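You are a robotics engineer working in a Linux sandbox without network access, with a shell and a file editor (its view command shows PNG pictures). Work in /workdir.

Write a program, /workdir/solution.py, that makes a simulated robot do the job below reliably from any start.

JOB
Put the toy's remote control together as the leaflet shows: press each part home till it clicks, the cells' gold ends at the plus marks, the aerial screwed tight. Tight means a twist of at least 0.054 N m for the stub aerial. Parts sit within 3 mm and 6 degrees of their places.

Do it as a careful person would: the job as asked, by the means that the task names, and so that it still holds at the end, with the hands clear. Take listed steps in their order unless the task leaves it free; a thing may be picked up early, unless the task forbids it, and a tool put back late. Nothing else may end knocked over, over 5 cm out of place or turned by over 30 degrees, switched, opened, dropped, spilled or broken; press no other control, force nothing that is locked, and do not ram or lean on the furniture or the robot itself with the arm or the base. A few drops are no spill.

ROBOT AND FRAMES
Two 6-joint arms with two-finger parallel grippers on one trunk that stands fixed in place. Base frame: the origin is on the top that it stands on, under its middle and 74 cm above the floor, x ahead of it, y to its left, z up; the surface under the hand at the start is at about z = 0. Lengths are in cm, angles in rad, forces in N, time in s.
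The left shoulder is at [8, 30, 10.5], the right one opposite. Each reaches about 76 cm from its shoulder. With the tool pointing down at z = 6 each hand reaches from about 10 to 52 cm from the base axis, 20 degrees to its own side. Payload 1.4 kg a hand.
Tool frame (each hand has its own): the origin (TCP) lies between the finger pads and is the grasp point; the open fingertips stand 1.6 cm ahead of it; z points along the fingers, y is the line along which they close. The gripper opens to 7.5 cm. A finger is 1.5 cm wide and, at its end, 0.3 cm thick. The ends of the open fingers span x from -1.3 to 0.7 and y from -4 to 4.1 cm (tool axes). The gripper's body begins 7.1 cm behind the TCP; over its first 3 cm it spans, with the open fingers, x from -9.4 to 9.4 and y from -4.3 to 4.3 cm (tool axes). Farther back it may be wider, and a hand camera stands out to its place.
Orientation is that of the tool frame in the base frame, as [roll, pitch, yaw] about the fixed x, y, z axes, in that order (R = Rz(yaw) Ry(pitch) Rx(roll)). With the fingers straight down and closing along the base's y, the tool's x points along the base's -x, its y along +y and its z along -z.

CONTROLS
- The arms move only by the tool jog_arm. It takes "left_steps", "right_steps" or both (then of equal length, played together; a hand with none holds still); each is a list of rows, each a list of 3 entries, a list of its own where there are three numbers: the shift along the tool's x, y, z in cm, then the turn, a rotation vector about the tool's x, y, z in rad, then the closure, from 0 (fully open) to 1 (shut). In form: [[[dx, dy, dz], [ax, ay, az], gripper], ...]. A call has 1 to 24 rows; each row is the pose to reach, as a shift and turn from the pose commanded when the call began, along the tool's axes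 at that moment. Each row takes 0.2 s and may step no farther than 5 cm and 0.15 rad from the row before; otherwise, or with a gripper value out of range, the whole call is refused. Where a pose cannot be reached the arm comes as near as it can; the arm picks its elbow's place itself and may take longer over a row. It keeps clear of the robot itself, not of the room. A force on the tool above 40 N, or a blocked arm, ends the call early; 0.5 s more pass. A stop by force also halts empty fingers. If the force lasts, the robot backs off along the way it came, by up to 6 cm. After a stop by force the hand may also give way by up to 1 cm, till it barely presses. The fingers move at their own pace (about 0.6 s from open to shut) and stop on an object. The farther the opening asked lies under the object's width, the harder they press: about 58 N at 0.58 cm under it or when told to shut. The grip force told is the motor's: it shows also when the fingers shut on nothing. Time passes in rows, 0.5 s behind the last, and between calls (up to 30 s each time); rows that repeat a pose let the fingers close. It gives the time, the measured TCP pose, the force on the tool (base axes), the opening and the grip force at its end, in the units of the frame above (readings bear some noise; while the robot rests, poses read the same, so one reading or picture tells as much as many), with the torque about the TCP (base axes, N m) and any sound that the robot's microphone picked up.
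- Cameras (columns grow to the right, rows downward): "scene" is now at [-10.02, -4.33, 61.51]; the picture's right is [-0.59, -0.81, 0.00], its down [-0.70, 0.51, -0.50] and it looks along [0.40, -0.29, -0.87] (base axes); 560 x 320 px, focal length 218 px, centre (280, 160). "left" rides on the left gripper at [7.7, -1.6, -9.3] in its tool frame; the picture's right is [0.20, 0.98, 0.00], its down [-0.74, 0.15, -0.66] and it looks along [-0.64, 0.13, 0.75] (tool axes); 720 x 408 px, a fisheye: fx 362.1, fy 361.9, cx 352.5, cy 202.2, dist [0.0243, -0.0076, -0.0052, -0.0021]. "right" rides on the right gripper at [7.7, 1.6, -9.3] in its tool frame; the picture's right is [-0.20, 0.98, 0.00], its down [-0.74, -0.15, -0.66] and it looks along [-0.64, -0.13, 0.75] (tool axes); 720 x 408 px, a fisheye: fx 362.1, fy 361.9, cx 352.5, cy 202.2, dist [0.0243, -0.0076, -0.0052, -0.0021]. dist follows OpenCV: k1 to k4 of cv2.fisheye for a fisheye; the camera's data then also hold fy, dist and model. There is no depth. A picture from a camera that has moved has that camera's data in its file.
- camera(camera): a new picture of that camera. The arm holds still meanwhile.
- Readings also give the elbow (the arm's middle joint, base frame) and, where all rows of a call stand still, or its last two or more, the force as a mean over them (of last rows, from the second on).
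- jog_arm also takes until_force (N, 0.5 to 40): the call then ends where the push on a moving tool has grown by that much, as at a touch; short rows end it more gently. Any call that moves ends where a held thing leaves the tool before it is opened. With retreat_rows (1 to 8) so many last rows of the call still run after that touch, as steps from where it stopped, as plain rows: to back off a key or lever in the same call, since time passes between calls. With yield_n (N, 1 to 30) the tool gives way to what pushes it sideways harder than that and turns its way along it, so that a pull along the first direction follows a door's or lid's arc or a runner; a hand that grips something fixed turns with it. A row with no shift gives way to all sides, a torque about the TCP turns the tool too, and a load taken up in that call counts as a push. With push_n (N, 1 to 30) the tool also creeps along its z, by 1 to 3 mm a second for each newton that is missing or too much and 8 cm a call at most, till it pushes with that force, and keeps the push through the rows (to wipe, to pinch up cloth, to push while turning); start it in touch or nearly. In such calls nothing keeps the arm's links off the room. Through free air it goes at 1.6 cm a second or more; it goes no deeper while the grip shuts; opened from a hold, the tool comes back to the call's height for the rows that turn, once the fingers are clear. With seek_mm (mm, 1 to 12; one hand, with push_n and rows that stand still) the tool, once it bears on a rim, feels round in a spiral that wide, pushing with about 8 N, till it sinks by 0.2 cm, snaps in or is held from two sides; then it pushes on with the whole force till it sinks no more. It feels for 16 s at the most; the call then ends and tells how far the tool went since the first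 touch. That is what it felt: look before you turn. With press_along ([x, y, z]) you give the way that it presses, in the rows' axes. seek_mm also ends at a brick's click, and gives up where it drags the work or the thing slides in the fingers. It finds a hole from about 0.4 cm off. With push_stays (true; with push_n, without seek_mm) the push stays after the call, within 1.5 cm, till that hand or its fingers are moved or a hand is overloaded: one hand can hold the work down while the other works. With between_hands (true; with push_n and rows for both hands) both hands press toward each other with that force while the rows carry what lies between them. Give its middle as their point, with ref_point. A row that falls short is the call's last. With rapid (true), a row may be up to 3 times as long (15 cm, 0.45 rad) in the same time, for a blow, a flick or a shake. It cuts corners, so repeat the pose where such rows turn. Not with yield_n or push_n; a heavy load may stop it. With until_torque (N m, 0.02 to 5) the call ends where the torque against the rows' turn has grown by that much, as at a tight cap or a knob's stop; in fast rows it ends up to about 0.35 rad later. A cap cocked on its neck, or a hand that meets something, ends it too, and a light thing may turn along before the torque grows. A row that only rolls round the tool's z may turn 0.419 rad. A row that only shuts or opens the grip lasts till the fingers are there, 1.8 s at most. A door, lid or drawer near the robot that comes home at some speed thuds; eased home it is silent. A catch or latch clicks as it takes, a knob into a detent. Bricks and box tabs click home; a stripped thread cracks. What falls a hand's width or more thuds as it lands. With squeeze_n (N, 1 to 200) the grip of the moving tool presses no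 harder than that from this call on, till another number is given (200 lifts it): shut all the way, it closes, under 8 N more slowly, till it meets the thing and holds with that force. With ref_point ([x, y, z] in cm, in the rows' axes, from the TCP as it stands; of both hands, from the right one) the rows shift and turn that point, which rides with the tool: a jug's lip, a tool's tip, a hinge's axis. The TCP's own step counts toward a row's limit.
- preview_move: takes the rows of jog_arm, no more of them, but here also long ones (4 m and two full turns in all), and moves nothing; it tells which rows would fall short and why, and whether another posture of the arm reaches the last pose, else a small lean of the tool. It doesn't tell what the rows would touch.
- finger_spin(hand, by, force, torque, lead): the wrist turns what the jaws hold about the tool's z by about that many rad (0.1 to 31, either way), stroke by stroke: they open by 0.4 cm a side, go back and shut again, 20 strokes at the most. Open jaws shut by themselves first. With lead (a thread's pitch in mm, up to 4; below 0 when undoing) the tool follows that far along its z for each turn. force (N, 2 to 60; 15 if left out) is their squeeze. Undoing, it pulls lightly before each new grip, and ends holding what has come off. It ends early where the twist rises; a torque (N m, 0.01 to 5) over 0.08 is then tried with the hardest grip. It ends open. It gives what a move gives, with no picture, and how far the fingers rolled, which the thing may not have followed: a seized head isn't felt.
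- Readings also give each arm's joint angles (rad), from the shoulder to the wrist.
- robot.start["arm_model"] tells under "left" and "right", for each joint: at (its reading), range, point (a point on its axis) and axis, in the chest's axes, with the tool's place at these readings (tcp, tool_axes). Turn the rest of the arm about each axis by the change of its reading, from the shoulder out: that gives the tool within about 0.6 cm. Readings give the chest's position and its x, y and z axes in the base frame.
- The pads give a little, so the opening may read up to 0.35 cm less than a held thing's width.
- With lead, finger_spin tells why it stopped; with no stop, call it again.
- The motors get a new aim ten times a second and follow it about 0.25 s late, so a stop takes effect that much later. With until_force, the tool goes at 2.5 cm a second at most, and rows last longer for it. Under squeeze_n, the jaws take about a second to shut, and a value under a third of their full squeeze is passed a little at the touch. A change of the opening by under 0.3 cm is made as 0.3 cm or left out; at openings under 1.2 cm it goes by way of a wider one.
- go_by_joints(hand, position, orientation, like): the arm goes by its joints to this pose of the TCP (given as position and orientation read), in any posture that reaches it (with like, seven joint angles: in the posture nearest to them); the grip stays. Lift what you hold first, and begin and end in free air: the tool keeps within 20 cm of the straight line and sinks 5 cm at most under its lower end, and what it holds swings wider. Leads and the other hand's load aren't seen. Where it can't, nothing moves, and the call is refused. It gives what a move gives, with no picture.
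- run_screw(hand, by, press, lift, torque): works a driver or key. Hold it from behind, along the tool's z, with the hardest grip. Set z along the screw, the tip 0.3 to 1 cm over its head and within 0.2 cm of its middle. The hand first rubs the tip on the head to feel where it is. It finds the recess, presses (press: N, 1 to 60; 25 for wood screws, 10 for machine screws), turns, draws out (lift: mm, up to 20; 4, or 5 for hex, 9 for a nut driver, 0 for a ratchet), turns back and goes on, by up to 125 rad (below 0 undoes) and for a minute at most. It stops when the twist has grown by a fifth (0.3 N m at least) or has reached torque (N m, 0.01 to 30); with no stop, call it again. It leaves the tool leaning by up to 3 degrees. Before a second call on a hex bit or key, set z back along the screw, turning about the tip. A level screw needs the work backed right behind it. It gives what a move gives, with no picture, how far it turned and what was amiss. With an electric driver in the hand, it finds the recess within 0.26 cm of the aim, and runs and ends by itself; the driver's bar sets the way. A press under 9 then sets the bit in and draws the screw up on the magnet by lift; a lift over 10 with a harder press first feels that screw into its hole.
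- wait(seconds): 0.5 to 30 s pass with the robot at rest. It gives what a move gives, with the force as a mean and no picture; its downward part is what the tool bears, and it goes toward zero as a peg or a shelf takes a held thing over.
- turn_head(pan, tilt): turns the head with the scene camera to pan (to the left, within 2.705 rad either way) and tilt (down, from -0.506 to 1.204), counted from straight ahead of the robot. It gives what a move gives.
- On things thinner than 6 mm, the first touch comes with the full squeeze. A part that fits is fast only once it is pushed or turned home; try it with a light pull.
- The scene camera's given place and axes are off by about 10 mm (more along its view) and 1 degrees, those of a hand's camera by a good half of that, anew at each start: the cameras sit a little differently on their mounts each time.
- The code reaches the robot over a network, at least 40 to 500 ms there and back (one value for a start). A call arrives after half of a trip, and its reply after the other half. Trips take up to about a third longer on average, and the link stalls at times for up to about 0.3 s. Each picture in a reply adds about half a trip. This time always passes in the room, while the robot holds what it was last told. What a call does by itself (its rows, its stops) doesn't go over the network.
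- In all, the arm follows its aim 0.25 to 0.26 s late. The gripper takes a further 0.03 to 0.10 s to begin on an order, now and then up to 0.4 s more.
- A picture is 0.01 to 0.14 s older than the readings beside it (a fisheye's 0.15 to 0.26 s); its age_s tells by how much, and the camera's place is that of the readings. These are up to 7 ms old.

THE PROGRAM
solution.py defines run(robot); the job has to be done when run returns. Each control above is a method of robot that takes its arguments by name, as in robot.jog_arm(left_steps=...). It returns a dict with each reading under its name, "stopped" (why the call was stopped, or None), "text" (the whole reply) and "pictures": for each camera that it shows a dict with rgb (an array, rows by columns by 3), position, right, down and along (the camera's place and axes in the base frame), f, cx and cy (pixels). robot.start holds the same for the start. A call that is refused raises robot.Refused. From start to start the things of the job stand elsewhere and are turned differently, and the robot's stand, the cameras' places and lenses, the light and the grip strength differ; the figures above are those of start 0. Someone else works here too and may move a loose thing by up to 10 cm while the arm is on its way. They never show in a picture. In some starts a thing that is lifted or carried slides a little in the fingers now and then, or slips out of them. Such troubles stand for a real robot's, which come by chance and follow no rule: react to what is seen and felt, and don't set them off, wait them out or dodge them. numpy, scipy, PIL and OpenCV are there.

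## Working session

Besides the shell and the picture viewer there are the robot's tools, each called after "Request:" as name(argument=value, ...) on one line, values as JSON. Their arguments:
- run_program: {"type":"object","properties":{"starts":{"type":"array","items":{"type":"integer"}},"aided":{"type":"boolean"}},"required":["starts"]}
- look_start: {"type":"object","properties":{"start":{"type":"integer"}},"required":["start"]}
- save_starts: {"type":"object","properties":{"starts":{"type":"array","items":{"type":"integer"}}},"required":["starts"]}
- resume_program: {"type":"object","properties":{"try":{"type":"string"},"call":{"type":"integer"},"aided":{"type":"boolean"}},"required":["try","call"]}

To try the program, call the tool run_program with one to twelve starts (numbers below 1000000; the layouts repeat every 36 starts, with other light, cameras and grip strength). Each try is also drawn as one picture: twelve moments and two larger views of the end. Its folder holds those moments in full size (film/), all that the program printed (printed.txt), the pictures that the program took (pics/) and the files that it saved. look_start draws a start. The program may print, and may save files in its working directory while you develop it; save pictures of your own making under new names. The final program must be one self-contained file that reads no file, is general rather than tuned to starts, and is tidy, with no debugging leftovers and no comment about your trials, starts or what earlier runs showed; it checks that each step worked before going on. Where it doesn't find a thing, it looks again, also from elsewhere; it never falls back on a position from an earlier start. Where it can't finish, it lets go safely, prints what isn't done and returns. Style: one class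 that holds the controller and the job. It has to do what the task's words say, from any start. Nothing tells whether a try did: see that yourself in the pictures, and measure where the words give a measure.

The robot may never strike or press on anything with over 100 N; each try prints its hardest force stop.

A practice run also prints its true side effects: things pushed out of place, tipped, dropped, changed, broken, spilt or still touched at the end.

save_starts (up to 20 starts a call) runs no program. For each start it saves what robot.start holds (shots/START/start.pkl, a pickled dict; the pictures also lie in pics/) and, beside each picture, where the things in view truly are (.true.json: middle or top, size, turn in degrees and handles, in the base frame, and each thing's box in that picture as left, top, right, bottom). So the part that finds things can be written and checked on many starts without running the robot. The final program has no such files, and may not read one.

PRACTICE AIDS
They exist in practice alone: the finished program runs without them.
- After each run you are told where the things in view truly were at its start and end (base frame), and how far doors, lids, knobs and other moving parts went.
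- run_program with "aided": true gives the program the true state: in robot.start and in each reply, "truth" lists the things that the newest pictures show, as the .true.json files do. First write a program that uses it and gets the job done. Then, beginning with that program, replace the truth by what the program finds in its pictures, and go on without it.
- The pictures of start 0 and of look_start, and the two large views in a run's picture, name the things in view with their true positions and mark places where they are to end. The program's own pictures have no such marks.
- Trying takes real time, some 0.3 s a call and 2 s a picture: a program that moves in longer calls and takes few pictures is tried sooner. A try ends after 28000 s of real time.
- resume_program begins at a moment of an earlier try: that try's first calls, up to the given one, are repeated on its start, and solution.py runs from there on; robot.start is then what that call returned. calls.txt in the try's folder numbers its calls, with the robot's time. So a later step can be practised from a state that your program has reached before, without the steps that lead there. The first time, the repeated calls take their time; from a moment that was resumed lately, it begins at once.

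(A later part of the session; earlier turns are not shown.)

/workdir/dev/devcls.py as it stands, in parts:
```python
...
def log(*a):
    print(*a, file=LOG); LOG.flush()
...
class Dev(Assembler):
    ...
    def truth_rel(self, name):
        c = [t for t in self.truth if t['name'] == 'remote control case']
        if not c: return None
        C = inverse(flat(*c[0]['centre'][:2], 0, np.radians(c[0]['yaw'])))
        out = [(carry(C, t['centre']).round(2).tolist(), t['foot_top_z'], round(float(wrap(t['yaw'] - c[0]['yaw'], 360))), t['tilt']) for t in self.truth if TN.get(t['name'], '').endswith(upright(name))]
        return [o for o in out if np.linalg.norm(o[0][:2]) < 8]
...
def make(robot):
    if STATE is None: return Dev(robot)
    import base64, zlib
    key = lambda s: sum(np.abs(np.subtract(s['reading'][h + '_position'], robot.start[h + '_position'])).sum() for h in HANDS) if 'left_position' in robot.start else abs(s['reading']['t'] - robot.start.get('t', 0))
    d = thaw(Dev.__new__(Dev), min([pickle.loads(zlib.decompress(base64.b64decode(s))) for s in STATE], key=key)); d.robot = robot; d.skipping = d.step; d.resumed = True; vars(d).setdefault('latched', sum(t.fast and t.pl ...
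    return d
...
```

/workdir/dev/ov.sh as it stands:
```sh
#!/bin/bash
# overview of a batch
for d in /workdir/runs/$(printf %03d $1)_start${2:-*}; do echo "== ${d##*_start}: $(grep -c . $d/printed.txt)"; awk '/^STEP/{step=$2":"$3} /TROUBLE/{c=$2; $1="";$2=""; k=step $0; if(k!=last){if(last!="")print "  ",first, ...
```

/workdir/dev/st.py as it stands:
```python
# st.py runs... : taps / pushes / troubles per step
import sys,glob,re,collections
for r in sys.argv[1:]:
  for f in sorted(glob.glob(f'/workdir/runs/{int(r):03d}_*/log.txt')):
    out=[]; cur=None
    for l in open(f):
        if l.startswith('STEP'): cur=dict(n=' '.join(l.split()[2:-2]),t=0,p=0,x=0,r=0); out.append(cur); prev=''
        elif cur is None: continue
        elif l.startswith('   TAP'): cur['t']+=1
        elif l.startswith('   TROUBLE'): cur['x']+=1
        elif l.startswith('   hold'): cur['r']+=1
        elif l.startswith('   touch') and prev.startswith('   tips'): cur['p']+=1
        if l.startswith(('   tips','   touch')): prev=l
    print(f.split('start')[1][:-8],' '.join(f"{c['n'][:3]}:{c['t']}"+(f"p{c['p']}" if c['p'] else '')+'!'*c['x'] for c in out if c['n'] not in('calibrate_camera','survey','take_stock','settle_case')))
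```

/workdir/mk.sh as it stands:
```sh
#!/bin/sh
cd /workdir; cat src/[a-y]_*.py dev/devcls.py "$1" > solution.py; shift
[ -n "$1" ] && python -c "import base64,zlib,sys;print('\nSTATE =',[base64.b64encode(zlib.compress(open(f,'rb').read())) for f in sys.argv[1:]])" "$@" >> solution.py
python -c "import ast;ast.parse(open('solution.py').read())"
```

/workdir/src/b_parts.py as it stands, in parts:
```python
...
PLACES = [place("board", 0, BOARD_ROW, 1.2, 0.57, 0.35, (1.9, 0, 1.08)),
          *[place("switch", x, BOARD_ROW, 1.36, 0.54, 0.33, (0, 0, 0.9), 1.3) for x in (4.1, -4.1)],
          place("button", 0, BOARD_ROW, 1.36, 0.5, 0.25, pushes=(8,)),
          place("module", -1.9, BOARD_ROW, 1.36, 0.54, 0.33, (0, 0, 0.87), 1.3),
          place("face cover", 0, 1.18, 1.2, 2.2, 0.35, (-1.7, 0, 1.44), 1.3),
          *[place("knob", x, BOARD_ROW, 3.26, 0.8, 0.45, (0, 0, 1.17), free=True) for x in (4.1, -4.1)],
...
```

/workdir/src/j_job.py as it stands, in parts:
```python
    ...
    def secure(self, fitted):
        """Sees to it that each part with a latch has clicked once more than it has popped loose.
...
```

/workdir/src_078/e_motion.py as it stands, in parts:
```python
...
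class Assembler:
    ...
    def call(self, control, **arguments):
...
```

```bash
cd /workdir && for r in 187 191; do grep -n -E "STEP|pop|snap|click" runs/062_start$r/log.txt | sed -n 5,16p | cut -c1-100; echo; done; grep -l "pop" runs/*/calls.txt 2>/dev/null | head; grep -l "heard: pop" runs/*/log.txt
```

```text
45:STEP 4 settle_case CHECKPOINT 43
60:STEP 5 board CHECKPOINT 72
95:   !! c113 None ['heard: snap']
100:STEP 6 switch CHECKPOINT 118
140:   !! c177 None ['heard: snap']
145:STEP 7 switch CHECKPOINT 182
190:   !! c240 None ['heard: snap']
192:   !! c241 None ['heard: pop']
196:STEP 8 button CHECKPOINT 245
243:STEP 9 module CHECKPOINT 289
271:   !! c317 None ['heard: snap']
276:STEP 10 face cover CHECKPOINT 321

46:STEP 4 settle_case CHECKPOINT 50
50:STEP 5 board CHECKPOINT 52
79:   !! c84 None ['heard: snap']
84:STEP 6 switch CHECKPOINT 88
182:   !! c199 None ['heard: snap']
184:   !! c200 None ['heard: pop']
188:STEP 7 switch CHECKPOINT 204
238:   !! c263 None ['heard: snap']
243:STEP 8 button CHECKPOINT 268
288:STEP 9 module CHECKPOINT 313
317:   !! c344 None ['heard: snap']
322:STEP 10 face cover CHECKPOINT 349

runs/042_start117/log.txt
runs/045_start124/log.txt
runs/062_start187/log.txt
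runs/062_start191/log.txt
```

```bash
cd /workdir && grep -n -E "STEP|pop" runs/045_start124/log.txt | tail -6; ls runs/045_start124/state*; cat > dev/t_again.py <<'E'
def run(robot):
    d = make(robot); d.resumed = False; d.skipping = 0; d.latched -= 1
    try:
        d.secure(PLACES[:d.step - 5]); d.call('camera', camera=d.busy.hand)
        log('LATCHED', d.latched, d.truth_rel('switch'), d.truth_rel('face cover'), d.truth_rel('cell'))
    except Exception: log(traceback.format_exc()); print('CRASH')
    log('END', d.calls)
E
./mk.sh dev/t_again.py runs/062_start191/state204.pkl
```

```text
370:STEP 8 knob CHECKPOINT 396
423:STEP 9 knob CHECKPOINT 443
464:STEP 10 aerial CHECKPOINT 486
575:STEP 11 cell CHECKPOINT 747
623:STEP 12 cell CHECKPOINT 796
688:STEP 13 battery cover CHECKPOINT 881
runs/045_start124/state0.pkl
runs/045_start124/state134.pkl
runs/045_start124/state190.pkl
runs/045_start124/state283.pkl
runs/045_start124/state321.pkl
runs/045_start124/state358.pkl
runs/045_start124/state396.pkl
runs/045_start124/state443.pkl
runs/045_start124/state486.pkl
runs/045_start124/state64.pkl
runs/045_start124/state747.pkl
runs/045_start124/state796.pkl
runs/045_start124/state881.pkl
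runs/045_start124/state95.pkl
```

Request:
resume_program(try="062_start191", call=204, aided=true)

```text
start 191: the program ran to its end; ended at 339 s after 15 calls; force stops 0; side effects: none; picture: runs/079_start191/film.png
truly, at the start (base frame, cm): remote control case middle [22.9, 5.6, 1.7], turned 3.0 degrees; battery cell middle [17.4, 19.7, 0.7], turned -22.0 degrees; battery cell middle [14.7, 24.4, 0.7], turned 160.0 degrees; circuit board middle [37.3, 21.3, 2.0], turned -125.0 degrees; lever switch middle [31.1, -3.8, 1.0], turned 107.0 degrees; lever switch middle [19.0, -15.3, 1.0], turned 163.0 degrees; radio module middle [17.8, -19.8, 0.5], turned 111.0 degrees; face cover middle [31.2, -32.1, 0.7], turned 16.0 degrees; lever knob middle [30.2, -15.8, 0.6], turned 153.0 degrees; lever knob middle [39.7, -38.9, 0.6], turned 100.0 degrees; stub aerial middle [28.3, 19.2, 4.2], turned -125.0 degrees; battery cover middle [45.0, -11.3, 0.6], turned -115.0 degrees; parts rest middle [34.1, 22.3, 0.8], turned -125.0 degrees; remote control leaflet middle [61.5, -3.8, 13.3], turned -91.0 degrees; core pin holder middle [31.0, 71.5, 1.0], turned -90.0 degrees
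truly, at the end (base frame, cm): remote control case middle [22.8, 5.5, 1.7], turned 2.0 degrees; battery cell middle [17.4, 19.7, 0.7], turned -22.0 degrees; battery cell middle [14.7, 24.4, 0.7], turned 160.0 degrees; circuit board middle [22.8, 6.6, 1.7], turned 3.0 degrees; lever switch middle [26.9, 6.8, 2.7], turned -87.0 degrees; lever switch middle [19.0, -15.3, 1.0], turned 163.0 degrees; radio module middle [17.8, -19.8, 0.5], turned 111.0 degrees; face cover middle [31.2, -32.1, 0.7], turned 16.0 degrees; lever knob middle [30.2, -15.8, 0.6], turned 153.0 degrees; lever knob middle [39.7, -38.9, 0.6], turned 100.0 degrees; stub aerial middle [28.3, 19.2, 4.2], turned -125.0 degrees; battery cover middle [45.0, -11.3, 0.6], turned -115.0 degrees; parts rest middle [34.1, 22.3, 0.8], turned -125.0 degrees; remote control leaflet middle [61.5, -3.8, 13.3], turned -91.0 degrees
```

```bash
cd /workdir && cut -c1-170 runs/079_start191/log.txt; ./mk.sh dev/none.py
```

```text
   AGAIN 1 2 c204
 loc 207 l case q0.90 s0.72 n1316 [22.47, 5.29, 0.14, -0.03, 0.64, 2.94] e0.4 0.2s
 loc 211 l case q0.87 s0.71 n1479 [22.49, 5.22, 0.06, -0.31, 0.61, 3.05] e0.4 0.2s
   tips c211 [-0.01, -0.02, -1.01] [-0.4, -0.0, 0.0]
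   touch c212 4.25 1.17 2.35 179.65 0.02 180.0 F 0.5 -0.5 5.2 o 1.33
   press c213 4.28 1.21 2.28 179.75 0.36 179.95 F 0.7 -0.8 12.4 o 1.33
   press c214 4.34 1.25 2.23 179.75 0.37 179.95 F 0.4 0.6 14.3 o 1.33
   !! c215 None ['heard: snap']
   press c215 4.35 1.25 2.1 179.46 0.36 179.84 F 0.3 0.2 18.9 o 1.33
   press c216 4.26 1.2 2.23 179.75 0.03 179.83 F 0.6 1.5 3.9 o 1.33
LATCHED 2 [([4.14, 1.16, 2.7], [1.4, 4.1], -89, 0)] [] []
END 219
```

Request:
run_program(starts=[204,205,206,207,208,209,210,211,212,213,214,215], aided=true)

```text
start 204: the program ran to its end; ended at 1512 s after 905 calls; force stops 0; side effects: none; picture: runs/080_start204/film.png
truly, at the start (base frame, cm): remote control case middle [23.4, -31.8, 1.7], turned -154.0 degrees; battery cell middle [30.8, -8.2, 0.7], turned 165.0 degrees; battery cell middle [13.3, -10.9, 1.3], turned 86.0 degrees; circuit board middle [20.8, -9.3, 2.0], turned -89.0 degrees; lever switch middle [20.1, -22.5, 1.0], turned 66.0 degrees; lever switch middle [40.1, -52.1, 1.0], turned 59.0 degrees; radio module middle [18.8, -66.2, 0.5], turned 73.0 degrees; face cover middle [16.2, -45.4, 0.7], turned -147.0 degrees; lever knob middle [37.8, -28.1, 0.6], turned 172.0 degrees; lever knob middle [27.0, -17.7, 0.6], turned 38.0 degrees; stub aerial middle [14.7, -16.2, 4.2], turned -89.0 degrees; battery cover middle [37.8, -17.6, 0.6], turned -101.0 degrees; remote control leaflet middle [60.1, -28.0, 13.3], turned -86.0 degrees; core pin holder middle [31.0, 51.5, 1.0], turned -90.0 degrees; parts rest middle [17.6, -10.4, 0.8], turned -89.0 degrees; mould leaflet middle [52.4, 72.0, 13.3], turned -90.0 degrees
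truly, at the end (base frame, cm): remote control case middle [26.4, 5.7, 1.7], turned -48.0 degrees; horn button middle [27.3, 6.4, 2.2], turned 82.0 degrees; battery cell middle [26.9, 2.3, 1.4], turned -48.0 degrees; battery cell middle [23.1, 6.5, 1.4], turned -46.0 degrees; circuit board middle [27.3, 6.4, 1.7], turned -48.0 degrees; lever switch middle [30.0, 3.4, 2.7], turned -48.0 degrees; lever switch middle [24.5, 9.5, 2.7], turned -47.0 degrees; radio module middle [26.0, 7.9, 1.8], turned -48.0 degrees; face cover middle [27.3, 6.5, 1.9], turned -48.0 degrees; lever knob middle [24.5, 9.5, 3.9], turned 54.0 degrees; lever knob middle [30.0, 3.4, 3.9], turned 44.0 degrees; stub aerial middle [31.9, 1.4, 6.3], turned -127.0 degrees; battery cover middle [25.0, 4.4, 1.8], turned -48.0 degrees; parts rest middle [17.6, -10.3, 0.8], turned -89.0 degrees; core pin holder middle [31.0, 51.5, 1.0], turned -90.0 degrees; mould leaflet middle [52.4, 72.0, 13.3], turned -90.0 degrees

start 205: the program ran to its end; ended at 1541 s after 938 calls; force stops 0; side effects: none; picture: runs/080_start205/film.png
truly, at the start (base frame, cm): remote control case middle [32.3, 6.2, 1.7], turned -4.0 degrees; horn button middle [37.1, -27.5, 0.9], turned -15.0 degrees; battery cell middle [16.2, 31.4, 0.7], turned -97.0 degrees; battery cell middle [23.2, 28.0, 0.7], turned -129.0 degrees; circuit board middle [39.9, 28.1, 2.0], turned -86.0 degrees; lever switch middle [26.0, -36.6, 1.0], turned 26.0 degrees; lever switch middle [45.4, -3.3, 1.0], turned -114.0 degrees; radio module middle [16.6, -20.1, 0.5], turned 58.0 degrees; face cover middle [17.8, -0.4, 0.7], turned -85.0 degrees; lever knob middle [28.5, -1.9, 0.6], turned -68.0 degrees; lever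 knob middle [37.9, -17.6, 0.6], turned 11.0 degrees; stub aerial middle [34.2, 21.0, 4.2], turned -86.0 degrees; battery cover middle [39.4, -9.2, 0.6], turned -175.0 degrees; parts rest middle [36.8, 26.9, 0.8], turned -86.0 degrees; remote control leaflet middle [60.9, -6.9, 13.3], turned -89.0 degrees
truly, at the end (base frame, cm): remote control case middle [33.9, 4.2, 1.7], turned -36.0 degrees; horn button middle [34.6, 5.1, 2.2], turned 21.0 degrees; battery cell middle [30.5, 4.3, 1.4], turned -36.0 degrees; lever switch middle [31.3, 7.5, 2.7], turned 144.0 degrees; face cover middle [34.6, 5.1, 1.9], turned -36.0 degrees; lever knob middle [37.9, 2.7, 3.9], turned -174.0 degrees; lever knob middle [31.3, 7.5, 3.9], turned 136.0 degrees; stub aerial middle [40.1, 1.1, 6.3], turned 53.0 degrees; battery cover middle [32.7, 2.6, 1.8], turned -36.0 degrees; parts rest middle [36.8, 26.9, 0.8], turned -86.0 degrees; remote control leaflet middle [60.9, -6.9, 13.3], turned -89.0 degrees

start 206: the program ran to its end; ended at 1594 s after 1074 calls; force stops 0; side effects: none; picture: runs/080_start206/film.png
truly, at the start (base frame, cm): remote control case middle [17.0, -45.0, 1.7], turned 96.0 degrees; horn button middle [30.5, -26.3, 0.9], turned 165.0 degrees; battery cell middle [27.6, -3.8, 1.3], turned -28.0 degrees; battery cell middle [10.6, 0.3, 0.7], turned 114.0 degrees; circuit board middle [37.0, -2.6, 2.0], turned -95.0 degrees; lever switch middle [13.3, -21.9, 1.0], turned -88.0 degrees; lever switch middle [43.2, -36.4, 1.0], turned 113.0 degrees; radio module middle [37.4, -35.7, 0.5], turned -3.0 degrees; face cover middle [25.6, -65.0, 0.7], turned -97.0 degrees; lever knob middle [27.5, -19.1, 0.6], turned 7.0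 degrees; stub aerial middle [30.3, -8.8, 4.2], turned -95.0 degrees; battery cover middle [23.1, -23.3, 0.6], turned 91.0 degrees; remote control leaflet middle [61.1, -22.7, 13.3], turned -89.0 degrees; core pin holder middle [31.0, 51.5, 1.0], turned -90.0 degrees; parts rest middle [33.7, -3.3, 0.8], turned -95.0 degrees; mould leaflet middle [52.4, 72.0, 13.3], turned -90.0 degrees
truly, at the end (base frame, cm): remote control case middle [19.0, 10.6, 1.7], turned -37.0 degrees; horn button middle [19.7, 11.5, 2.2], turned -159.0 degrees; battery cell middle [15.6, 10.8, 1.3], turned -36.0 degrees; battery cell middle [20.1, 7.4, 1.4], turned -37.0 degrees; lever switch middle [22.9, 9.0, 2.7], turned 53.0 degrees; lever switch middle [16.4, 14.0, 2.7], turned -38.0 degrees; face cover middle [19.7, 11.6, 1.9], turned -37.0 degrees; lever knob middle [22.9, 9.0, 3.9], turned -26.0 degrees; lever knob middle [16.4, 14.0, 3.9], turned -60.0 degrees; stub aerial middle [25.1, 7.5, 6.3], turned 103.0 degrees; battery cover middle [17.8, 9.1, 1.8], turned 143.0 degrees; parts rest middle [33.8, -3.2, 0.8], turned -95.0 degrees; core pin holder middle [31.0, 51.5, 1.0], turned -90.0 degrees

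start 207: the program ran to its end; ended at 1744 s after 1017 calls; force stops 0; side effects: none; picture: runs/080_start207/film.png
truly, at the start (base frame, cm): remote control case middle [14.6, -8.0, 1.7], turned -157.0 degrees; horn button middle [26.0, -13.7, 0.9], turned 99.0 degrees; battery cell middle [10.5, 17.9, 0.7], turned 33.0 degrees; battery cell middle [21.8, 30.2, 0.7], turned 51.0 degrees; circuit board middle [29.2, 12.7, 2.0], turned -91.0 degrees; lever switch middle [27.3, 0.4, 1.0], turned 164.0 degrees; lever switch middle [18.9, -34.6, 1.0], turned -163.0 degrees; radio module middle [13.5, -20.3, 0.5], turned 125.0 degrees; face cover middle [15.8, -45.3, 0.7], turned -133.0 degrees; lever knob middle [31.6, -14.2, 0.6], turned 55.0 degrees; lever knob middle [23.6, -29.7, 0.6], turned -165.0 degrees; stub aerial middle [22.8, 6.1, 4.2], turned -91.0 degrees; battery cover middle [26.9, -22.0, 0.6], turned -159.0 degrees; parts rest middle [26.0, 11.8, 0.8], turned -91.0 degrees; remote control leaflet middle [56.1, -0.4, 13.3], turned -90.0 degrees; core pin holder middle [26.0, 66.5, 1.0], turned -90.0 degrees
truly, at the end (base frame, cm): remote control case middle [20.0, -4.2, 1.7], turned -36.0 degrees; horn button middle [20.7, -3.3, 2.2], turned 36.0 degrees; battery cell middle [21.1, -7.4, 1.4], turned -38.0 degrees; battery cell middle [16.6, -4.1, 1.4], turned -37.0 degrees; lever switch middle [17.4, -0.8, 2.7], turned 55.0 degrees; face cover middle [20.7, -3.2, 1.9], turned -36.0 degrees; lever knob middle [24.0, -5.7, 3.9], turned 14.0 degrees; lever knob middle [17.4, -0.8, 3.9], turned -171.0 degrees; stub aerial middle [26.2, -7.2, 6.3], turned 144.0 degrees; battery cover middle [18.8, -5.7, 1.8], turned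 -36.0 degrees; parts rest middle [26.0, 11.8, 0.8], turned -91.0 degrees; remote control leaflet middle [56.1, -0.4, 13.3], turned -90.0 degrees; core pin holder middle [26.0, 66.5, 1.0], turned -90.0 degrees

start 208: the program ran to its end; ended at 2072 s after 1266 calls; force stops 0; side effects: none; picture: runs/080_start208/film.png
truly, at the start (base frame, cm): remote control case middle [34.7, -6.7, 1.7], turned 130.0 degrees; horn button middle [49.9, -26.0, 0.9], turned -87.0 degrees; battery cell middle [11.3, -4.7, 0.7], turned 10.0 degrees; battery cell middle [5.2, 16.5, 0.7], turned -12.0 degrees; circuit board middle [19.1, 14.4, 2.0], turned -42.0 degrees; lever switch middle [42.9, -22.8, 1.0], turned -119.0 degrees; lever switch middle [33.2, 5.0, 1.0], turned 168.0 degrees; radio module middle [13.8, -22.4, 0.5], turned -106.0 degrees; face cover middle [35.9, -47.4, 0.7], turned 75.0 degrees; lever knob middle [24.0, -15.9, 0.6], turned 163.0 degrees; lever knob middle [30.2, -13.0, 0.6], turned 127.0 degrees; stub aerial middle [20.0, 5.2, 4.2], turned -42.0 degrees; battery cover middle [51.3, -20.1, 0.6], turned -38.0 degrees; parts rest middle [17.7, 11.4, 0.8], turned -42.0 degrees; remote control leaflet middle [53.4, 13.0, 13.3], turned -44.0 degrees
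truly, at the end (base frame, cm): remote control case middle [25.4, -6.6, 1.7], turned -154.0 degrees; horn button middle [25.9, -7.6, 2.2], turned -168.0 degrees; lever switch middle [29.5, -5.8, 2.7], turned -64.0 degrees; lever switch middle [22.2, -9.5, 2.7], turned -64.0 degrees; face cover middle [25.9, -7.7, 1.9], turned -154.0 degrees; lever knob middle [22.2, -9.5, 3.9], turned 14.0 degrees; lever knob middle [29.6, -5.8, 3.9], turned -121.0 degrees; stub aerial middle [19.8, -10.7, 6.3], turned -96.0 degrees; battery cover middle [24.5, -4.9, 1.8], turned -154.0 degrees; parts rest middle [17.7, 11.4, 0.8], turned -42.0 degrees; remote control leaflet middle [53.2, 12.6, 13.3], turned -43.0 degrees

start 209: the program ran to its end; ended at 1467 s after 985 calls; force stops 0; side effects: none; picture: runs/080_start209/film.png
truly, at the start (base frame, cm): remote control case middle [19.2, 9.8, 1.7], turned 63.0 degrees; horn button middle [20.7, -5.9, 0.9], turned -117.0 degrees; battery cell middle [38.4, 37.0, 0.7], turned 93.0 degrees; circuit board middle [31.8, 30.7, 2.0], turned -92.0 degrees; lever switch middle [41.4, -6.2, 1.0], turned -21.0 degrees; lever switch middle [32.1, -5.0, 1.0], turned 92.0 degrees; radio module middle [36.1, -14.4, 0.5], turned -131.0 degrees; face cover middle [30.1, -26.8, 0.7], turned -175.0 degrees; lever knob middle [31.1, 16.9, 0.6], turned 87.0 degrees; lever knob middle [37.7, -33.9, 0.6], turned -93.0 degrees; stub aerial middle [25.3, 24.2, 4.2], turned -92.0 degrees; battery cover middle [35.1, 7.8, 0.6], turned 48.0 degrees; parts rest middle [28.6, 29.9, 0.8], turned -92.0 degrees; remote control leaflet middle [59.0, 7.4, 13.3], turned -93.0 degrees
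truly, at the end (base frame, cm): remote control case middle [14.3, 13.8, 1.7], turned 10.0 degrees; horn button middle [14.2, 14.9, 2.2], turned -151.0 degrees; lever switch middle [10.1, 14.2, 2.7], turned -80.0 degrees; lever switch middle [18.2, 15.6, 2.7], turned 10.0 degrees; face cover middle [14.1, 15.0, 1.9], turned 10.0 degrees; lever knob middle [18.2, 15.6, 3.9], turned 108.0 degrees; lever knob middle [10.1, 14.2, 3.9], turned -128.0 degrees; stub aerial middle [20.8, 16.2, 6.3], turned -89.0 degrees; battery cover middle [14.7, 11.9, 1.8], turned 10.0 degrees; parts rest middle [28.6, 29.9, 0.8], turned -92.0 degrees; remote control leaflet middle [59.0, 7.4, 13.3], turned -93.0 degrees

start 210: the program ran to its end; ended at 1530 s after 995 calls; force stops 0; side effects: none; picture: runs/080_start210/film.png
truly, at the start (base frame, cm): remote control case middle [31.0, -11.2, 1.7], turned -96.0 degrees; horn button middle [28.7, -26.6, 0.9], turned -50.0 degrees; battery cell middle [9.4, 13.1, 1.1], turned 27.0 degrees; battery cell middle [35.3, 19.8, 0.7], turned -150.0 degrees; circuit board middle [20.9, 10.5, 2.0], turned -79.0 degrees; lever switch middle [17.8, -14.0, 1.0], turned 175.0 degrees; radio module middle [28.9, -36.7, 0.5], turned 19.0 degrees; face cover middle [36.1, -28.9, 0.7], turned 87.0 degrees; lever knob middle [11.9, -49.6, 0.6], turned -106.0 degrees; lever knob middle [15.3, -19.0, 0.6], turned 112.0 degrees; stub aerial middle [16.1, 2.7, 4.2], turned -79.0 degrees; battery cover middle [44.9, -28.2, 0.6], turned -93.0 degrees; remote control leaflet middle [60.0, -21.2, 13.3], turned -86.0 degrees; parts rest middle [18.0, 9.0, 0.8], turned -79.0 degrees; core pin holder middle [31.0, 61.5, 1.0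], turned -90.0 degrees
truly, at the end (base frame, cm): remote control case middle [23.2, -4.4, 1.7], turned -7.0 degrees; horn button middle [23.3, -3.3, 2.2], turned -113.0 degrees; lever switch middle [19.3, -2.7, 2.7], turned 82.0 degrees; face cover middle [23.3, -3.2, 1.9], turned -7.0 degrees; lever knob middle [19.3, -2.8, 3.9], turned -154.0 degrees; lever knob middle [27.4, -3.8, 3.9], turned 90.0 degrees; stub aerial middle [30.1, -4.1, 6.3], turned 126.0 degrees; battery cover middle [22.9, -6.3, 1.8], turned -7.0 degrees; parts rest middle [18.0, 9.0, 0.8], turned -79.0 degrees; core pin holder middle [31.0, 61.5, 1.0], turned -90.0 degrees; remote control leaflet middle [60.0, -21.2, 13.3], turned -86.0 degrees

start 211: the program ran to its end; ended at 1398 s after 965 calls; force stops 0; side effects: none; picture: runs/080_start211/film.png
truly, at the start (base frame, cm): remote control case middle [28.4, -24.7, 1.7], turned 68.0 degrees; horn button middle [44.1, -26.6, 0.9], turned -120.0 degrees; battery cell middle [36.1, -1.1, 1.3], turned -1.0 degrees; battery cell middle [34.5, 13.9, 0.7], turned -155.0 degrees; circuit board middle [41.3, 2.9, 2.0], turned -86.0 degrees; lever switch middle [39.7, -22.9, 1.0], turned -75.0 degrees; lever switch middle [38.7, -35.5, 1.0], turned -6.0 degrees; radio module middle [25.3, -45.6, 0.5], turned -41.0 degrees; face cover middle [13.6, -16.3, 0.7], turned -67.0 degrees; lever knob middle [18.6, -49.1, 0.6], turned 134.0 degrees; stub aerial middle [35.6, -4.2, 4.2], turned -86.0 degrees; battery cover middle [35.5, -57.7, 0.6], turned -175.0 degrees; remote control leaflet middle [61.0, -20.9, 13.3], turned -89.0 degrees; core pin holder middle [31.0, 51.5, 1.0], turned -90.0 degrees; parts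 rest middle [38.2, 1.7, 0.8], turned -86.0 degrees; mould leaflet middle [52.4, 72.0, 13.3], turned -90.0 degrees
truly, at the end (base frame, cm): remote control case middle [19.4, 8.9, 1.7], turned -35.0 degrees; horn button middle [20.1, 9.9, 2.2], turned 95.0 degrees; battery cell middle [20.6, 5.8, 1.3], turned -36.0 degrees; lever switch middle [23.4, 7.5, 2.7], turned 56.0 degrees; lever switch middle [16.7, 12.2, 2.7], turned 55.0 degrees; face cover middle [20.1, 9.9, 1.9], turned -35.0 degrees; lever knob middle [16.7, 12.2, 3.9], turned 70.0 degrees; lever knob middle [23.4, 7.5, 3.9], turned 116.0 degrees; stub aerial middle [25.6, 6.0, 6.3], turned 54.0 degrees; battery cover middle [18.3, 7.4, 1.8], turned -35.0 degrees; parts rest middle [38.2, 1.7, 0.8], turned -86.0 degrees; core pin holder middle [31.0, 51.5, 1.0], turned -90.0 degrees

start 212: the program ran to its end; ended at 1754 s after 959 calls; force stops 0; side effects: none; picture: runs/080_start212/film.png
truly, at the start (base frame, cm): remote control case middle [22.9, -12.8, 1.7], turned 106.0 degrees; horn button middle [25.2, -24.8, 0.9], turned 128.0 degrees; battery cell middle [6.4, 7.4, 0.7], turned -58.0 degrees; battery cell middle [31.1, 21.3, 0.7], turned 132.0 degrees; circuit board middle [36.8, 6.4, 2.0], turned -105.0 degrees; lever switch middle [13.5, 0.6, 1.0], turned 11.0 degrees; lever switch middle [37.5, -11.3, 1.0], turned -139.0 degrees; face cover middle [35.9, -50.7, 0.7], turned 167.0 degrees; lever knob middle [33.6, -24.3, 0.6], turned -83.0 degrees; stub aerial middle [29.1, 1.4, 4.2], turned -105.0 degrees; battery cover middle [44.8, -21.0, 0.6], turned -113.0 degrees; parts rest middle [33.4, 6.3, 0.8], turned -105.0 degrees; remote control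 leaflet middle [61.2, -5.4, 13.3], turned -87.0 degrees; core pin holder middle [31.0, 61.5, 1.0], turned -90.0 degrees
truly, at the end (base frame, cm): remote control case middle [22.0, -10.7, 1.7], turned 173.0 degrees; horn button middle [21.8, -11.9, 2.2], turned 15.0 degrees; battery cell middle [19.5, -8.5, 1.4], turned 172.0 degrees; battery cell middle [25.0, -9.2, 1.4], turned 174.0 degrees; lever switch middle [25.9, -12.4, 2.7], turned 172.0 degrees; face cover middle [21.9, -11.9, 1.9], turned 173.0 degrees; lever knob middle [25.9, -12.4, 3.9], turned 72.0 degrees; lever knob middle [17.8, -11.4, 3.9], turned 91.0 degrees; stub aerial middle [15.1, -11.1, 6.3], turned -102.0 degrees; battery cover middle [22.2, -8.8, 1.8], turned 173.0 degrees; parts rest middle [33.5, 6.3, 0.8], turned -105.0 degrees; remote control leaflet middle [61.2, -5.4, 13.3], turned -87.0 degrees

start 213: the program ran to its end; ended at 1509 s after 1008 calls; force stops 0; side effects: none; picture: runs/080_start213/film.png
truly, at the start (base frame, cm): remote control case middle [35.6, -0.8, 1.7], turned 19.0 degrees; battery cell middle [12.7, 18.9, 0.7], turned -160.0 degrees; battery cell middle [30.2, 19.2, 1.3], turned -14.0 degrees; circuit board middle [37.6, 22.7, 2.0], turned -82.0 degrees; lever switch middle [9.5, -44.6, 1.0], turned 71.0 degrees; lever switch middle [23.5, 2.8, 1.0], turned -164.0 degrees; radio module middle [42.2, -11.0, 0.5], turned 95.0 degrees; face cover middle [30.2, -38.9, 0.7], turned -82.0 degrees; lever knob middle [29.7, -9.4, 0.6], turned -51.0 degrees; stub aerial middle [32.4, 15.1, 4.2], turned -82.0 degrees; battery cover middle [40.1, -21.4, 0.6], turned -156.0 degrees; parts rest middle [34.6, 21.3, 0.8], turned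 -82.0 degrees; remote control leaflet middle [60.0, -10.1, 13.3], turned -92.0 degrees; core pin holder middle [31.0, 71.5, 1.0], turned -90.0 degrees
truly, at the end (base frame, cm): remote control case middle [12.6, 0.2, 1.7], turned 77.0 degrees; horn button middle [11.5, 0.5, 2.2], turned -114.0 degrees; lever switch middle [10.6, -3.5, 2.7], turned 77.0 degrees; face cover middle [11.5, 0.5, 1.9], turned 77.0 degrees; lever knob middle [12.5, 4.5, 3.9], turned 160.0 degrees; lever knob middle [10.6, -3.5, 3.9], turned -25.0 degrees; stub aerial middle [13.0, 7.1, 6.3], turned 121.0 degrees; battery cover middle [14.5, -0.2, 1.8], turned -103.0 degrees; parts rest middle [34.5, 21.3, 0.8], turned -82.0 degrees; remote control leaflet middle [60.0, -10.1, 13.3], turned -92.0 degrees

start 214: the program ran to its end; ended at 1601 s after 986 calls; force stops 0; side effects: none; picture: runs/080_start214/film.png
truly, at the start (base frame, cm): remote control case middle [30.2, 1.7, 1.7], turned 171.0 degrees; horn button middle [9.5, -2.3, 0.9], turned -78.0 degrees; battery cell middle [-2.8, 21.5, 0.7], turned -81.0 degrees; battery cell middle [21.5, 31.0, 0.7], turned 63.0 degrees; circuit board middle [26.1, 19.2, 2.0], turned -73.0 degrees; lever switch middle [4.0, -12.1, 1.0], turned 107.0 degrees; lever switch middle [16.3, -7.3, 1.0], turned -147.0 degrees; radio module middle [11.2, -9.9, 0.5], turned 139.0 degrees; face cover middle [18.8, -28.6, 0.7], turned 79.0 degrees; lever knob middle [6.8, -17.3, 0.6], turned -67.0 degrees; lever knob middle [36.4, 13.0, 0.6], turned -38.0 degrees; stub aerial middle [22.1, 10.9, 4.2], turned -73.0 degrees; battery cover middle [7.6, 10.6, 0.6], turned 84.0 degrees; parts rest middle [23.3, 17.4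, 0.8], turned -73.0 degrees; remote control leaflet middle [52.9, 2.5, 13.3], turned -94.0 degrees
truly, at the end (base frame, cm): remote control case middle [23.1, -1.5, 1.7], turned -38.0 degrees; horn button middle [23.8, -0.6, 2.2], turned -4.0 degrees; battery cell middle [19.7, -1.3, 1.3], turned -38.0 degrees; battery cell middle [24.2, -4.7, 1.3], turned -39.0 degrees; lever switch middle [20.6, 1.9, 2.7], turned -128.0 degrees; face cover middle [23.8, -0.6, 1.9], turned -37.0 degrees; lever knob middle [20.6, 1.9, 3.9], turned 179.0 degrees; lever knob middle [27.1, -3.1, 3.9], turned -78.0 degrees; stub aerial middle [29.2, -4.7, 6.3], turned 9.0 degrees; battery cover middle [21.9, -3.0, 1.8], turned 142.0 degrees; parts rest middle [23.3, 17.4, 0.8], turned -73.0 degrees; remote control leaflet middle [52.9, 2.5, 13.3], turned -94.0 degrees

start 215: the program ran to its end; ended at 1967 s after 1282 calls; force stops 0; side effects: none; picture: runs/080_start215/film.png
truly, at the start (base frame, cm): remote control case middle [29.2, 10.7, 1.7], turned -26.0 degrees; horn button middle [48.1, -21.7, 0.9], turned 38.0 degrees; battery cell middle [38.2, 30.8, 0.7], turned -154.0 degrees; battery cell middle [34.3, 42.3, 0.7], turned 133.0 degrees; circuit board middle [32.7, 30.0, 2.0], turned -90.0 degrees; lever switch middle [16.3, 3.4, 1.0], turned -141.0 degrees; lever switch middle [41.0, 0.0, 1.0], turned 100.0 degrees; radio module middle [35.7, -25.7, 0.5], turned -84.0 degrees; face cover middle [24.3, -15.2, 0.7], turned -54.0 degrees; lever knob middle [36.9, -15.2, 0.6], turned -15.0 degrees; lever knob middle [27.1, 1.4, 0.6], turned 5.0 degrees; stub aerial middle [26.5, 23.2, 4.2], turned -90.0 degrees; battery cover middle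 [43.0, 14.8, 0.6], turned -106.0 degrees; parts rest middle [29.5, 29.0, 0.8], turned -90.0 degrees; remote control leaflet middle [60.3, 12.3, 13.3], turned -95.0 degrees
truly, at the end (base frame, cm): remote control case middle [20.3, 3.7, 1.7], turned -135.0 degrees; horn button middle [21.1, 2.9, 2.2], turned 59.0 degrees; lever switch middle [24.0, 5.8, 2.7], turned -45.0 degrees; face cover middle [21.2, 2.9, 1.9], turned -135.0 degrees; lever knob middle [24.0, 5.8, 3.9], turned 159.0 degrees; lever knob middle [18.2, 0.0, 3.9], turned 167.0 degrees; stub aerial middle [16.3, -1.9, 6.3], turned 123.0 degrees; battery cover middle [19.0, 5.1, 1.8], turned 45.0 degrees; parts rest middle [29.5, 29.1, 0.8], turned -90.0 degrees; remote control leaflet middle [60.3, 12.3, 13.3], turned -95.0 degrees
```

```bash
cd /workdir; dev/ov.sh 80; grep -c pop runs/080*/log.txt | tr '\n' ' '; grep -h AGAIN runs/080*/log.txt; python dev/st.py 80 | cut -c1-200
```

```text
== 204: 0
== 205: 0
== 206: 0
   c177 6:switch  no hand can take the lying switch x1
== 207: 0
== 208: 0
   c485 10:face  the face cover does not go onto its pins x1
   c575 12:knob  the knob has been moved x1
   c995 15:cell  a pose is out of reach x1
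   c1013 15:cell  the cell is not where it was x1
   c1032 15:cell  a pose is out of reach x1
   c1059 15:cell  the left arm finds no way x3
== 209: 0
== 210: 0
   c808 14:cell  a pose is out of reach x1
== 211: 0
   c480 13:aerial  a pose is out of reach x1
   c807 15:cell  the cell is not where it was x2
== 212: 0
== 213: 0
== 214: 0
   c212 7:switch  the switch is not where it was x1
== 215: 0
   c260 7:switch  the case is not where it was x1
   c350 8:button  the button does not go onto its pins x1
   c466 9:module  a pose is out of reach x4
runs/080_start204/log.txt:0 runs/080_start205/log.txt:0 runs/080_start206/log.txt:0 runs/080_start207/log.txt:0 runs/080_start208/log.txt:0 runs/080_start209/log.txt:0 runs/080_start210/log.txt:0 runs/080_start211/log.txt:0 runs/080_start212/log.txt:0 runs/080_start213/log.txt:0 runs/080_start214/log.txt:0 runs/080_start215/log.txt:0 204 boa:2 swi:3 swi:1 but:2 mod:2 fac:1 kno:3 kno:3 aer:3 cel:1p1 cel:1p1 bat:1p1
205 boa:1 swi:1 swi:1 but:3 mod:3 fac:2 kno:1 kno:1 aer:2 cel:1p1 cel:1p1 bat:1p1
206 boa:2 swi:1! swi:1 but:2 mod:2 fac:1 kno:2 kno:6 aer:2 cel:1p1 cel:1p1 bat:2p1
207 boa:2 swi:13 swi:1 but:2 mod:1 fac:1 kno:3 kno:1 aer:2 cel:1p1 cel:1p1 bat:3p1
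208 boa:1 swi:1 swi:5 but:3 mod:6 fac:18! kno:2 kno:6! aer:2 cel:1p1 cel:1p1!!!!!! bat:4p1
209 boa:1 swi:2 swi:2 but:2 mod:1 fac:1 kno:3 kno:5 aer:2 cel:1p1 cel:1p1 bat:2p1
210 boa:1 swi:1 swi:2 but:2 mod:4 fac:2 kno:5 kno:3 aer:3 cel:1p1! cel:1p1 bat:1p1
211 boa:1 swi:1 swi:2 but:2 mod:1 fac:1 kno:4 kno:5 aer:0! cel:1p1 cel:1p1!! bat:3p1
212 boa:1 swi:3 swi:5 but:3 mod:1 fac:1 kno:1 kno:3 aer:2 cel:1p1 cel:1p1 bat:2p1
213 boa:1 swi:3 swi:1 but:3 mod:1 fac:1 kno:1 kno:3 aer:2 cel:1p1 cel:1p1 bat:2p1
214 boa:1 swi:2 swi:3! but:2 mod:13 fac:2 kno:3 kno:2 aer:2 cel:1p1 cel:1p1 bat:1p1
215 boa:1 swi:5 swi:2! but:17! mod:1!!!! fac:1 kno:6 kno:6 aer:2 cel:1p1 cel:1p1 bat:1p1
```

```bash
cd /workdir && for s in 208 210 211 215 214 206; do echo "== $s"; grep -A1 TROUBLE runs/080_start$s/log.txt | grep -v '^--' | paste - - | sed 's/  */ /g' | cut -c1-230; done; cat dev/lg.sh
```

```text
== 208
 TROUBLE c485 the face cover does not go onto its pins	 at insert:1872 < bring:2307 < fit_part:2383
 TROUBLE c575 the knob has been moved	 at pick:1693 < fetch:1609 < bring:2303 < fit_part:2383
 TROUBLE c995 a pose is out of reach	 at jog:1037 < jog:2595 < touch:1637 < touch:2589 < pick:1696 < fetch:1609 < bring:2303 < fit_part:2383
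 TROUBLE c1013 the cell is not where it was	 at sight:1677 < pick:1701 < fetch:1609 < bring:2303 < fit_part:2383
 TROUBLE c1032 a pose is out of reach	 at jog:1037 < jog:2595 < touch:1637 < touch:2589 < pick:1696 < fetch:1609 < bring:2303 < fit_part:2383
 TROUBLE c1059 the left arm finds no way	 at go:1124 < travel:1145 < set_down:1749 < fetch:1612 < bring:2303 < fit_part:2383
 TROUBLE c1091 the left arm finds no way	 at go:1124 < travel:1145 < set_down:1749 < fetch:1612 < bring:2303 < fit_part:2383
 TROUBLE c1121 the left arm finds no way	 at go:1124 < travel:1145 < approach:1821 < bring:2306 < fit_part:2383
== 210
 TROUBLE c808 a pose is out of reach	 at move:1057 < steer:1800 < approach:1824 < bring:2306 < fit_part:2383
== 211
 TROUBLE c480 a pose is out of reach	 at stroke:1793 < steer:1800 < approach:1825 < bring:2306 < fit_part:2383
 TROUBLE c807 the cell is not where it was	 at sight:1677 < pick:1701 < fetch:1609 < bring:2303 < fit_part:2383
 TROUBLE c822 the cell is not where it was	 at sight:1677 < pick:1701 < fetch:1609 < bring:2303 < fit_part:2383
== 215
 TROUBLE c260 the case is not where it was	 at sight:1677 < bring:2319 < fit_part:2383
 TROUBLE c350 the button does not go onto its pins	 at insert:1872 < bring:2307 < fit_part:2383
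 TROUBLE c466 a pose is out of reach	 at jog:1037 < jog:2595 < touch:1637 < touch:2589 < tap:1830 < insert:1848 < bring:2307 < fit_part:2383
 TROUBLE c506 a pose is out of reach	 at jog:1037 < jog:2595 < touch:1637 < touch:2589 < tap:1830 < insert:1848 < bring:2307 < fit_part:2383
 TROUBLE c547 a pose is out of reach	 at jog:1037 < jog:2595 < touch:1637 < touch:2589 < tap:1830 < insert:1848 < bring:2307 < fit_part:2383
 TROUBLE c581 a pose is out of reach	 at jog:1037 < jog:2595 < stroke:1795 < steer:1800 < approach:1825 < bring:2306 < fit_part:2383
== 214
 TROUBLE c212 the switch is not where it was	 at sight:1677 < pick:1691 < fetch:1609 < bring:2303 < fit_part:2383
== 206
 TROUBLE c177 no hand can take the lying switch	 at relay:1585 < choose:1595 < fetch:1608 < stand_up:2289 < bring:2302 < fit_part:2383
#!/bin/sh
# lg.sh run [extra grep -v pattern] [width]
cat /workdir/runs/$(printf %03d ${1%%:*})_start${1##*:}/log.txt | cut -c1-${3:-200} | grep -v "^    [a-zA-Z~ ]*[~^]\| loc .*q0.[6-9].*[0-9]\] *\(e[0-9.]*\)\? [0-9.]*s$\| held .*q0.[5-9]\|   miss\|^cam .*True${2:+\|$2}"
```

```bash
cd /workdir && awk '/STEP 15/,/STEP 16/' runs/080_start208/log.txt | grep -v "^      at\|   miss\| held \|press c" | cut -c1-190 | head -70; echo; awk '/STEP 9/,/STEP 10/' runs/080_start215/log.txt | grep -E "plan|TROUBLE|!!|station| case " | cut -c1-220 | head -30
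```

```text
STEP 15 cell CHECKPOINT 982
 loc 984 l cell q0.93 s0.77 n134 [5.05, 16.21, 0.36, 0.03, -0.35, -12.37] e0.3 0.2s
   plan c984 ('cell', 'left', (3.3926116972218185), (0.0), ([24.,  0.]))
   !! c986 None ['every row is in reach']
 loc 989 l cell q0.85 s0.84 n147 [5.13, 16.29, 0.51, 0.05, 0.56, -12.25] e0.2 0.2s
 loc 991 l cell q0.87 s0.85 n181 [5.09, 16.29, 0.56, -0.02, -0.42, -12.41] e0.2 0.2s
   !! c994 None ["left hand out of reach, approached as far as the arm can: row 1 (row 1: the arm would meet the robot's body; short by 0.5 cm and 0.017 rad)"]
   !! c995 None ["left hand out of reach, approached as far as the arm can: row 1 (row 1: the arm would meet the robot's body; short by 0.0 cm and 0.0 rad)"]
   TROUBLE c995 a pose is out of reach
 loc 1001 r case q0.68 s0.45 n896 [25.24, -6.87, 0.09, 0.13, -0.6, -153.91] e0.4 1.8s
 loc 1003 l cell q0.91 s0.82 n130 [5.04, 15.96, 0.38, -0.02, 0.23, -12.17] e0.5 0.2s
   plan c1003 ('cell', 'left', (3.554460682003798), (0.0), ([24.,  0.]))
   !! c1005 None ['every row is in reach']
 loc 1009 l cell q0.80 s0.39 n135 [4.4, 16.2, 0.43, -0.02, 0.51, -12.26] e0.8 0.5s
 loc 1011 l cell q0.75 s0.36 n145 [4.52, 16.16, 0.62, 0.17, -0.16, -11.95] e0.7 0.5s
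   touch c1013 8.66 -29.79 0.42 -179.21 11.17 141.84 F 0.2 0.1 4.6 o 2.17
   floor c1013 0.4471416695629351
 loc 1011 l cell None 0.4s
   TROUBLE c1013 the cell is not where it was
 loc 1017 r case q0.68 s0.44 n880 [25.22, -6.91, 0.01, 0.12, -0.61, -153.93] e0.4 1.7s
 loc 1019 l cell q0.84 s0.79 n118 [5.07, 16.04, 0.4, 0.0, 0.54, -11.77] e0.4 0.2s
   plan c1019 ('cell', 'left', (4.42320495046615), (0.0), ([24.,  0.]))
   !! c1021 None ['every row is in reach']
 loc 1024 l cell q0.90 s0.72 n159 [4.94, 16.42, 0.43, -0.01, 0.63, -11.95] e0.3 0.2s
 loc 1027 l cell q0.85 s0.74 n179 [4.83, 16.37, 0.65, -0.01, 1.17, -12.57] e0.4 0.1s
   !! c1032 None ["left hand out of reach, approached as far as the arm can: row 1 (row 1: the arm would meet the robot's body; short by 0.0 cm and 0.0 rad)"]
   TROUBLE c1032 a pose is out of reach
 loc 1037 r case q0.66 s0.44 n844 [25.16, -6.83, 0.17, 0.04, -0.61, -153.77] e0.4 1.7s
 loc 1039 l cell q0.95 s0.77 n129 [5.12, 15.97, 0.38, -0.01, 0.19, -12.06] e0.4 0.2s
   plan c1039 ('cell', 'left', (4.573486753726842), (0.0), ([24.,  0.]))
   !! c1041 None ['every row is in reach']
 loc 1045 l cell q0.92 s0.75 n153 [4.74, 16.26, 0.68, 0.08, 0.2, -12.41] e0.5 0.2s
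 loc 1047 l cell q0.88 s0.77 n166 [4.81, 16.24, 0.67, 0.02, 0.06, -12.46] e0.4 0.1s
   touch c1049 9.26 -30.51 0.49 -179.7 -23.24 140.91 F -2.5 0.4 4.6 o 2.98
   floor c1049 0.6367939751912193
 loc 1047 l cell q0.62 s0.77 n116 [4.82, 16.29, 1.26, -0.12, -0.36, -12.71] e0.4 0.1s
   grip c1054 1.27 50.9 [0.2, -0.2, 0.7]
   hold c1054 [-0.12, -0.02, -0.07] [-0.0, 0.3, -0.2]
   TROUBLE c1059 the left arm finds no way
   sticks False [([2.84, -1.94, 1.3], [0.6, 2.1], 2, 7)]
   touch c1064 -7.87 -37.08 0.92 0.22 0.14 34.21 F 0.6 1.0 3.9 o 1.27
 loc 1069 r case q0.66 s0.44 n849 [25.01, -6.77, 0.16, 0.06, -0.85, -153.42] e0.5 1.8s
 loc 1071 r case q0.66 s0.45 n889 [25.07, -6.8, 0.12, 0.03, -0.53, -153.67] e0.4 1.6s
   station c1071 ((1.697061402982095), (1.697061402982095), ([25.07, -6.8 ]), (-2.682042422931166))
 loc 1073 l case None 0.1s
 loc 1073 l cell q0.85 s0.80 n115 [15.88, 30.08, 0.28, 0.17, -0.73, -119.31] e0.6 1.3s
   plan c1073 ('cell', 'left', (3.093771679643607), (0.0), ([24.,  0.]))
   !! c1075 None ['every row is in reach']
 loc 1078 l cell q0.86 s0.57 n142 [15.76, 29.86, 0.39, -0.06, 0.15, -119.33] e0.5 0.2s
 loc 1080 l cell q0.89 s0.62 n168 [15.85, 29.86, 0.4, -0.03, 0.02, -119.43] e0.4 0.2s
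   touch c1082 -9.09 -37.7 0.56 -179.41 -22.32 33.75 F -1.0 1.3 4.4 o 2.98
   floor c1082 0.7511099061770059
 loc 1080 l cell q0.47 s0.64 n89 [15.87, 29.83, 1.09, -0.15, -1.53, -119.85] e0.4 0.3s
   grip c1086 1.27 51.0 [-0.8, -0.1, -0.7]
   hold c1086 [-0.0, -0.11, 0.02] [-0.2, 0.2, -0.3]
   TROUBLE c1091 the left arm finds no way
   sticks False [([2.84, -1.94, 1.3], [0.6, 2.1], 2, 7)]
   touch c1095 -11.77 -39.67 1.01 0.36 0.06 64.05 F 0.5 0.7 2.2 o 1.27
 loc 1100 r case q0.66 s0.44 n866 [25.02, -6.71, 0.09, 0.05, -0.46, -153.53] e0.4 1.7s
 loc 1102 l case None 0.1s
 loc 1102 l cell q0.82 s0.65 n106 [18.6, 34.45, 0.31, 0.03, 0.4, -90.09] e0.8 1.2s
   plan c1102 ('cell', 'left', (1.1416625390932267), (0.0), None)
   !! c1104 None ['every row is in reach']
 loc 1107 l cell q0.85 s0.69 n145 [18.09, 34.26, 0.27, -0.01, 0.51, -89.02] e0.6 0.2s
 loc 1109 l cell q0.85 s0.73 n166 [18.09, 34.18, 0.45, -0.02, 0.13, -89.48] e0.6 0.2s
   touch c1111 -12.07 -39.85 0.52 -179.34 -10.85 64.23 F -0.4 0.5 2.8 o 2.98
   floor c1111 0.6467774975439671
 loc 1109 l cell q0.48 s0.72 n105 [18.16, 33.94, 1.0, -0.08, -3.58, -89.37] e0.3 0.1s
   grip c1116 1.24 50.9 [0.3, 0.6, -0.1]
   hold c1116 [-0.01, -0.07, -0.08] [-0.1, 0.0, -0.1]

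   plan c413 ('module', 'right', (4.711836334928893), (4.711836334928893), ([20.,  0.]))
   plan c441 ('module', 'left', (4.711836334928893), (4.711836334928893), None)
 loc 459 l case q0.86 s0.55 n1480 [21.31, 21.91, 0.43, 5.99, 0.28, -54.78] e0.3 0.1s
 loc 462 l case q0.79 s0.55 n1581 [21.36, 21.84, 0.43, 6.19, 0.15, -54.57] e0.2 0.2s
 loc 464 l case q0.79 s0.47 n1725 [21.34, 21.81, 0.47, 6.48, 0.18, -54.77] e0.2 0.4s
   !! c466 None ["left hand out of reach, approached as far as the arm can: row 2 (row 2: the arm would meet the robot's body; short by 0.0 cm and 0.0 rad)"]
   TROUBLE c466 a pose is out of reach
 loc 478 l case q0.81 s0.56 n1783 [21.16, 21.74, 0.41, 4.56, 0.56, -54.65] e0.1 0.3s
 loc 480 l case q0.77 s0.68 n1127 [21.07, 21.61, 0.43, 4.77, 0.27, -55.19] e0.1 0.3s
   plan c480 ('module', 'left', (5.885305916464529), (5.688411837665884), None)
   !! c482 None ['every row is in reach']
 loc 497 l case q0.82 s0.50 n1441 [21.25, 21.92, 0.44, 5.72, 0.19, -54.73] e0.3 0.1s
 loc 500 l case q0.80 s0.54 n1655 [21.25, 21.86, 0.43, 6.16, 0.11, -54.9] e0.2 0.1s
 loc 502 l case q0.83 s0.53 n1753 [21.23, 21.82, 0.42, 6.32, 0.06, -55.06] e0.2 0.1s
 loc 504 l case q0.82 s0.52 n1738 [21.2, 21.84, 0.44, 6.28, 0.17, -54.92] e0.2 0.2s
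   !! c506 None ["left hand out of reach, approached as far as the arm can: row 1 (row 1: the arm would meet the robot's body; short by 0.0 cm and 0.0 rad)"]
   TROUBLE c506 a pose is out of reach
 loc 518 l case q0.81 s0.56 n1767 [21.17, 21.75, 0.43, 4.4, 0.58, -54.56] e0.1 0.3s
 loc 520 l case q0.75 s0.68 n1125 [21.03, 21.61, 0.37, 4.54, 0.16, -55.34] e0.1 0.2s
   plan c520 ('module', 'left', (7.869445400586435), (6.845109975602615), None)
   !! c522 None ['every row is in reach']
 loc 537 l case q0.85 s0.54 n1494 [21.25, 21.85, 0.36, 5.85, 0.12, -55.06] e0.2 0.1s
 loc 539 l case q0.81 s0.55 n1668 [21.28, 21.88, 0.38, 6.14, 0.01, -54.97] e0.3 0.2s
 loc 541 l case q0.80 s0.50 n1656 [21.27, 21.87, 0.36, 6.26, 0.06, -54.89] e0.2 0.2s
 loc 543 l case q0.80 s0.55 n1771 [21.18, 21.76, 0.41, 6.29, 0.04, -55.11] e0.1 0.1s
 loc 545 l case q0.81 s0.49 n1730 [21.22, 21.83, 0.42, 6.18, 0.07, -55.11] e0.2 0.3s
   !! c547 None ["left hand out of reach, approached as far as the arm can: row 2 (row 2: the arm would meet the robot's body; short by 0.0 cm and 0.0 rad)"]
   TROUBLE c547 a pose is out of reach
 loc 559 l case q0.83 s0.55 n1825 [21.12, 21.77, 0.39, 4.46, 0.49, -54.9] e0.1 0.3s
 loc 561 l case q0.76 s0.67 n1145 [21.03, 21.65, 0.38, 4.56, 0.02, -55.63] e0.1 0.2s
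```

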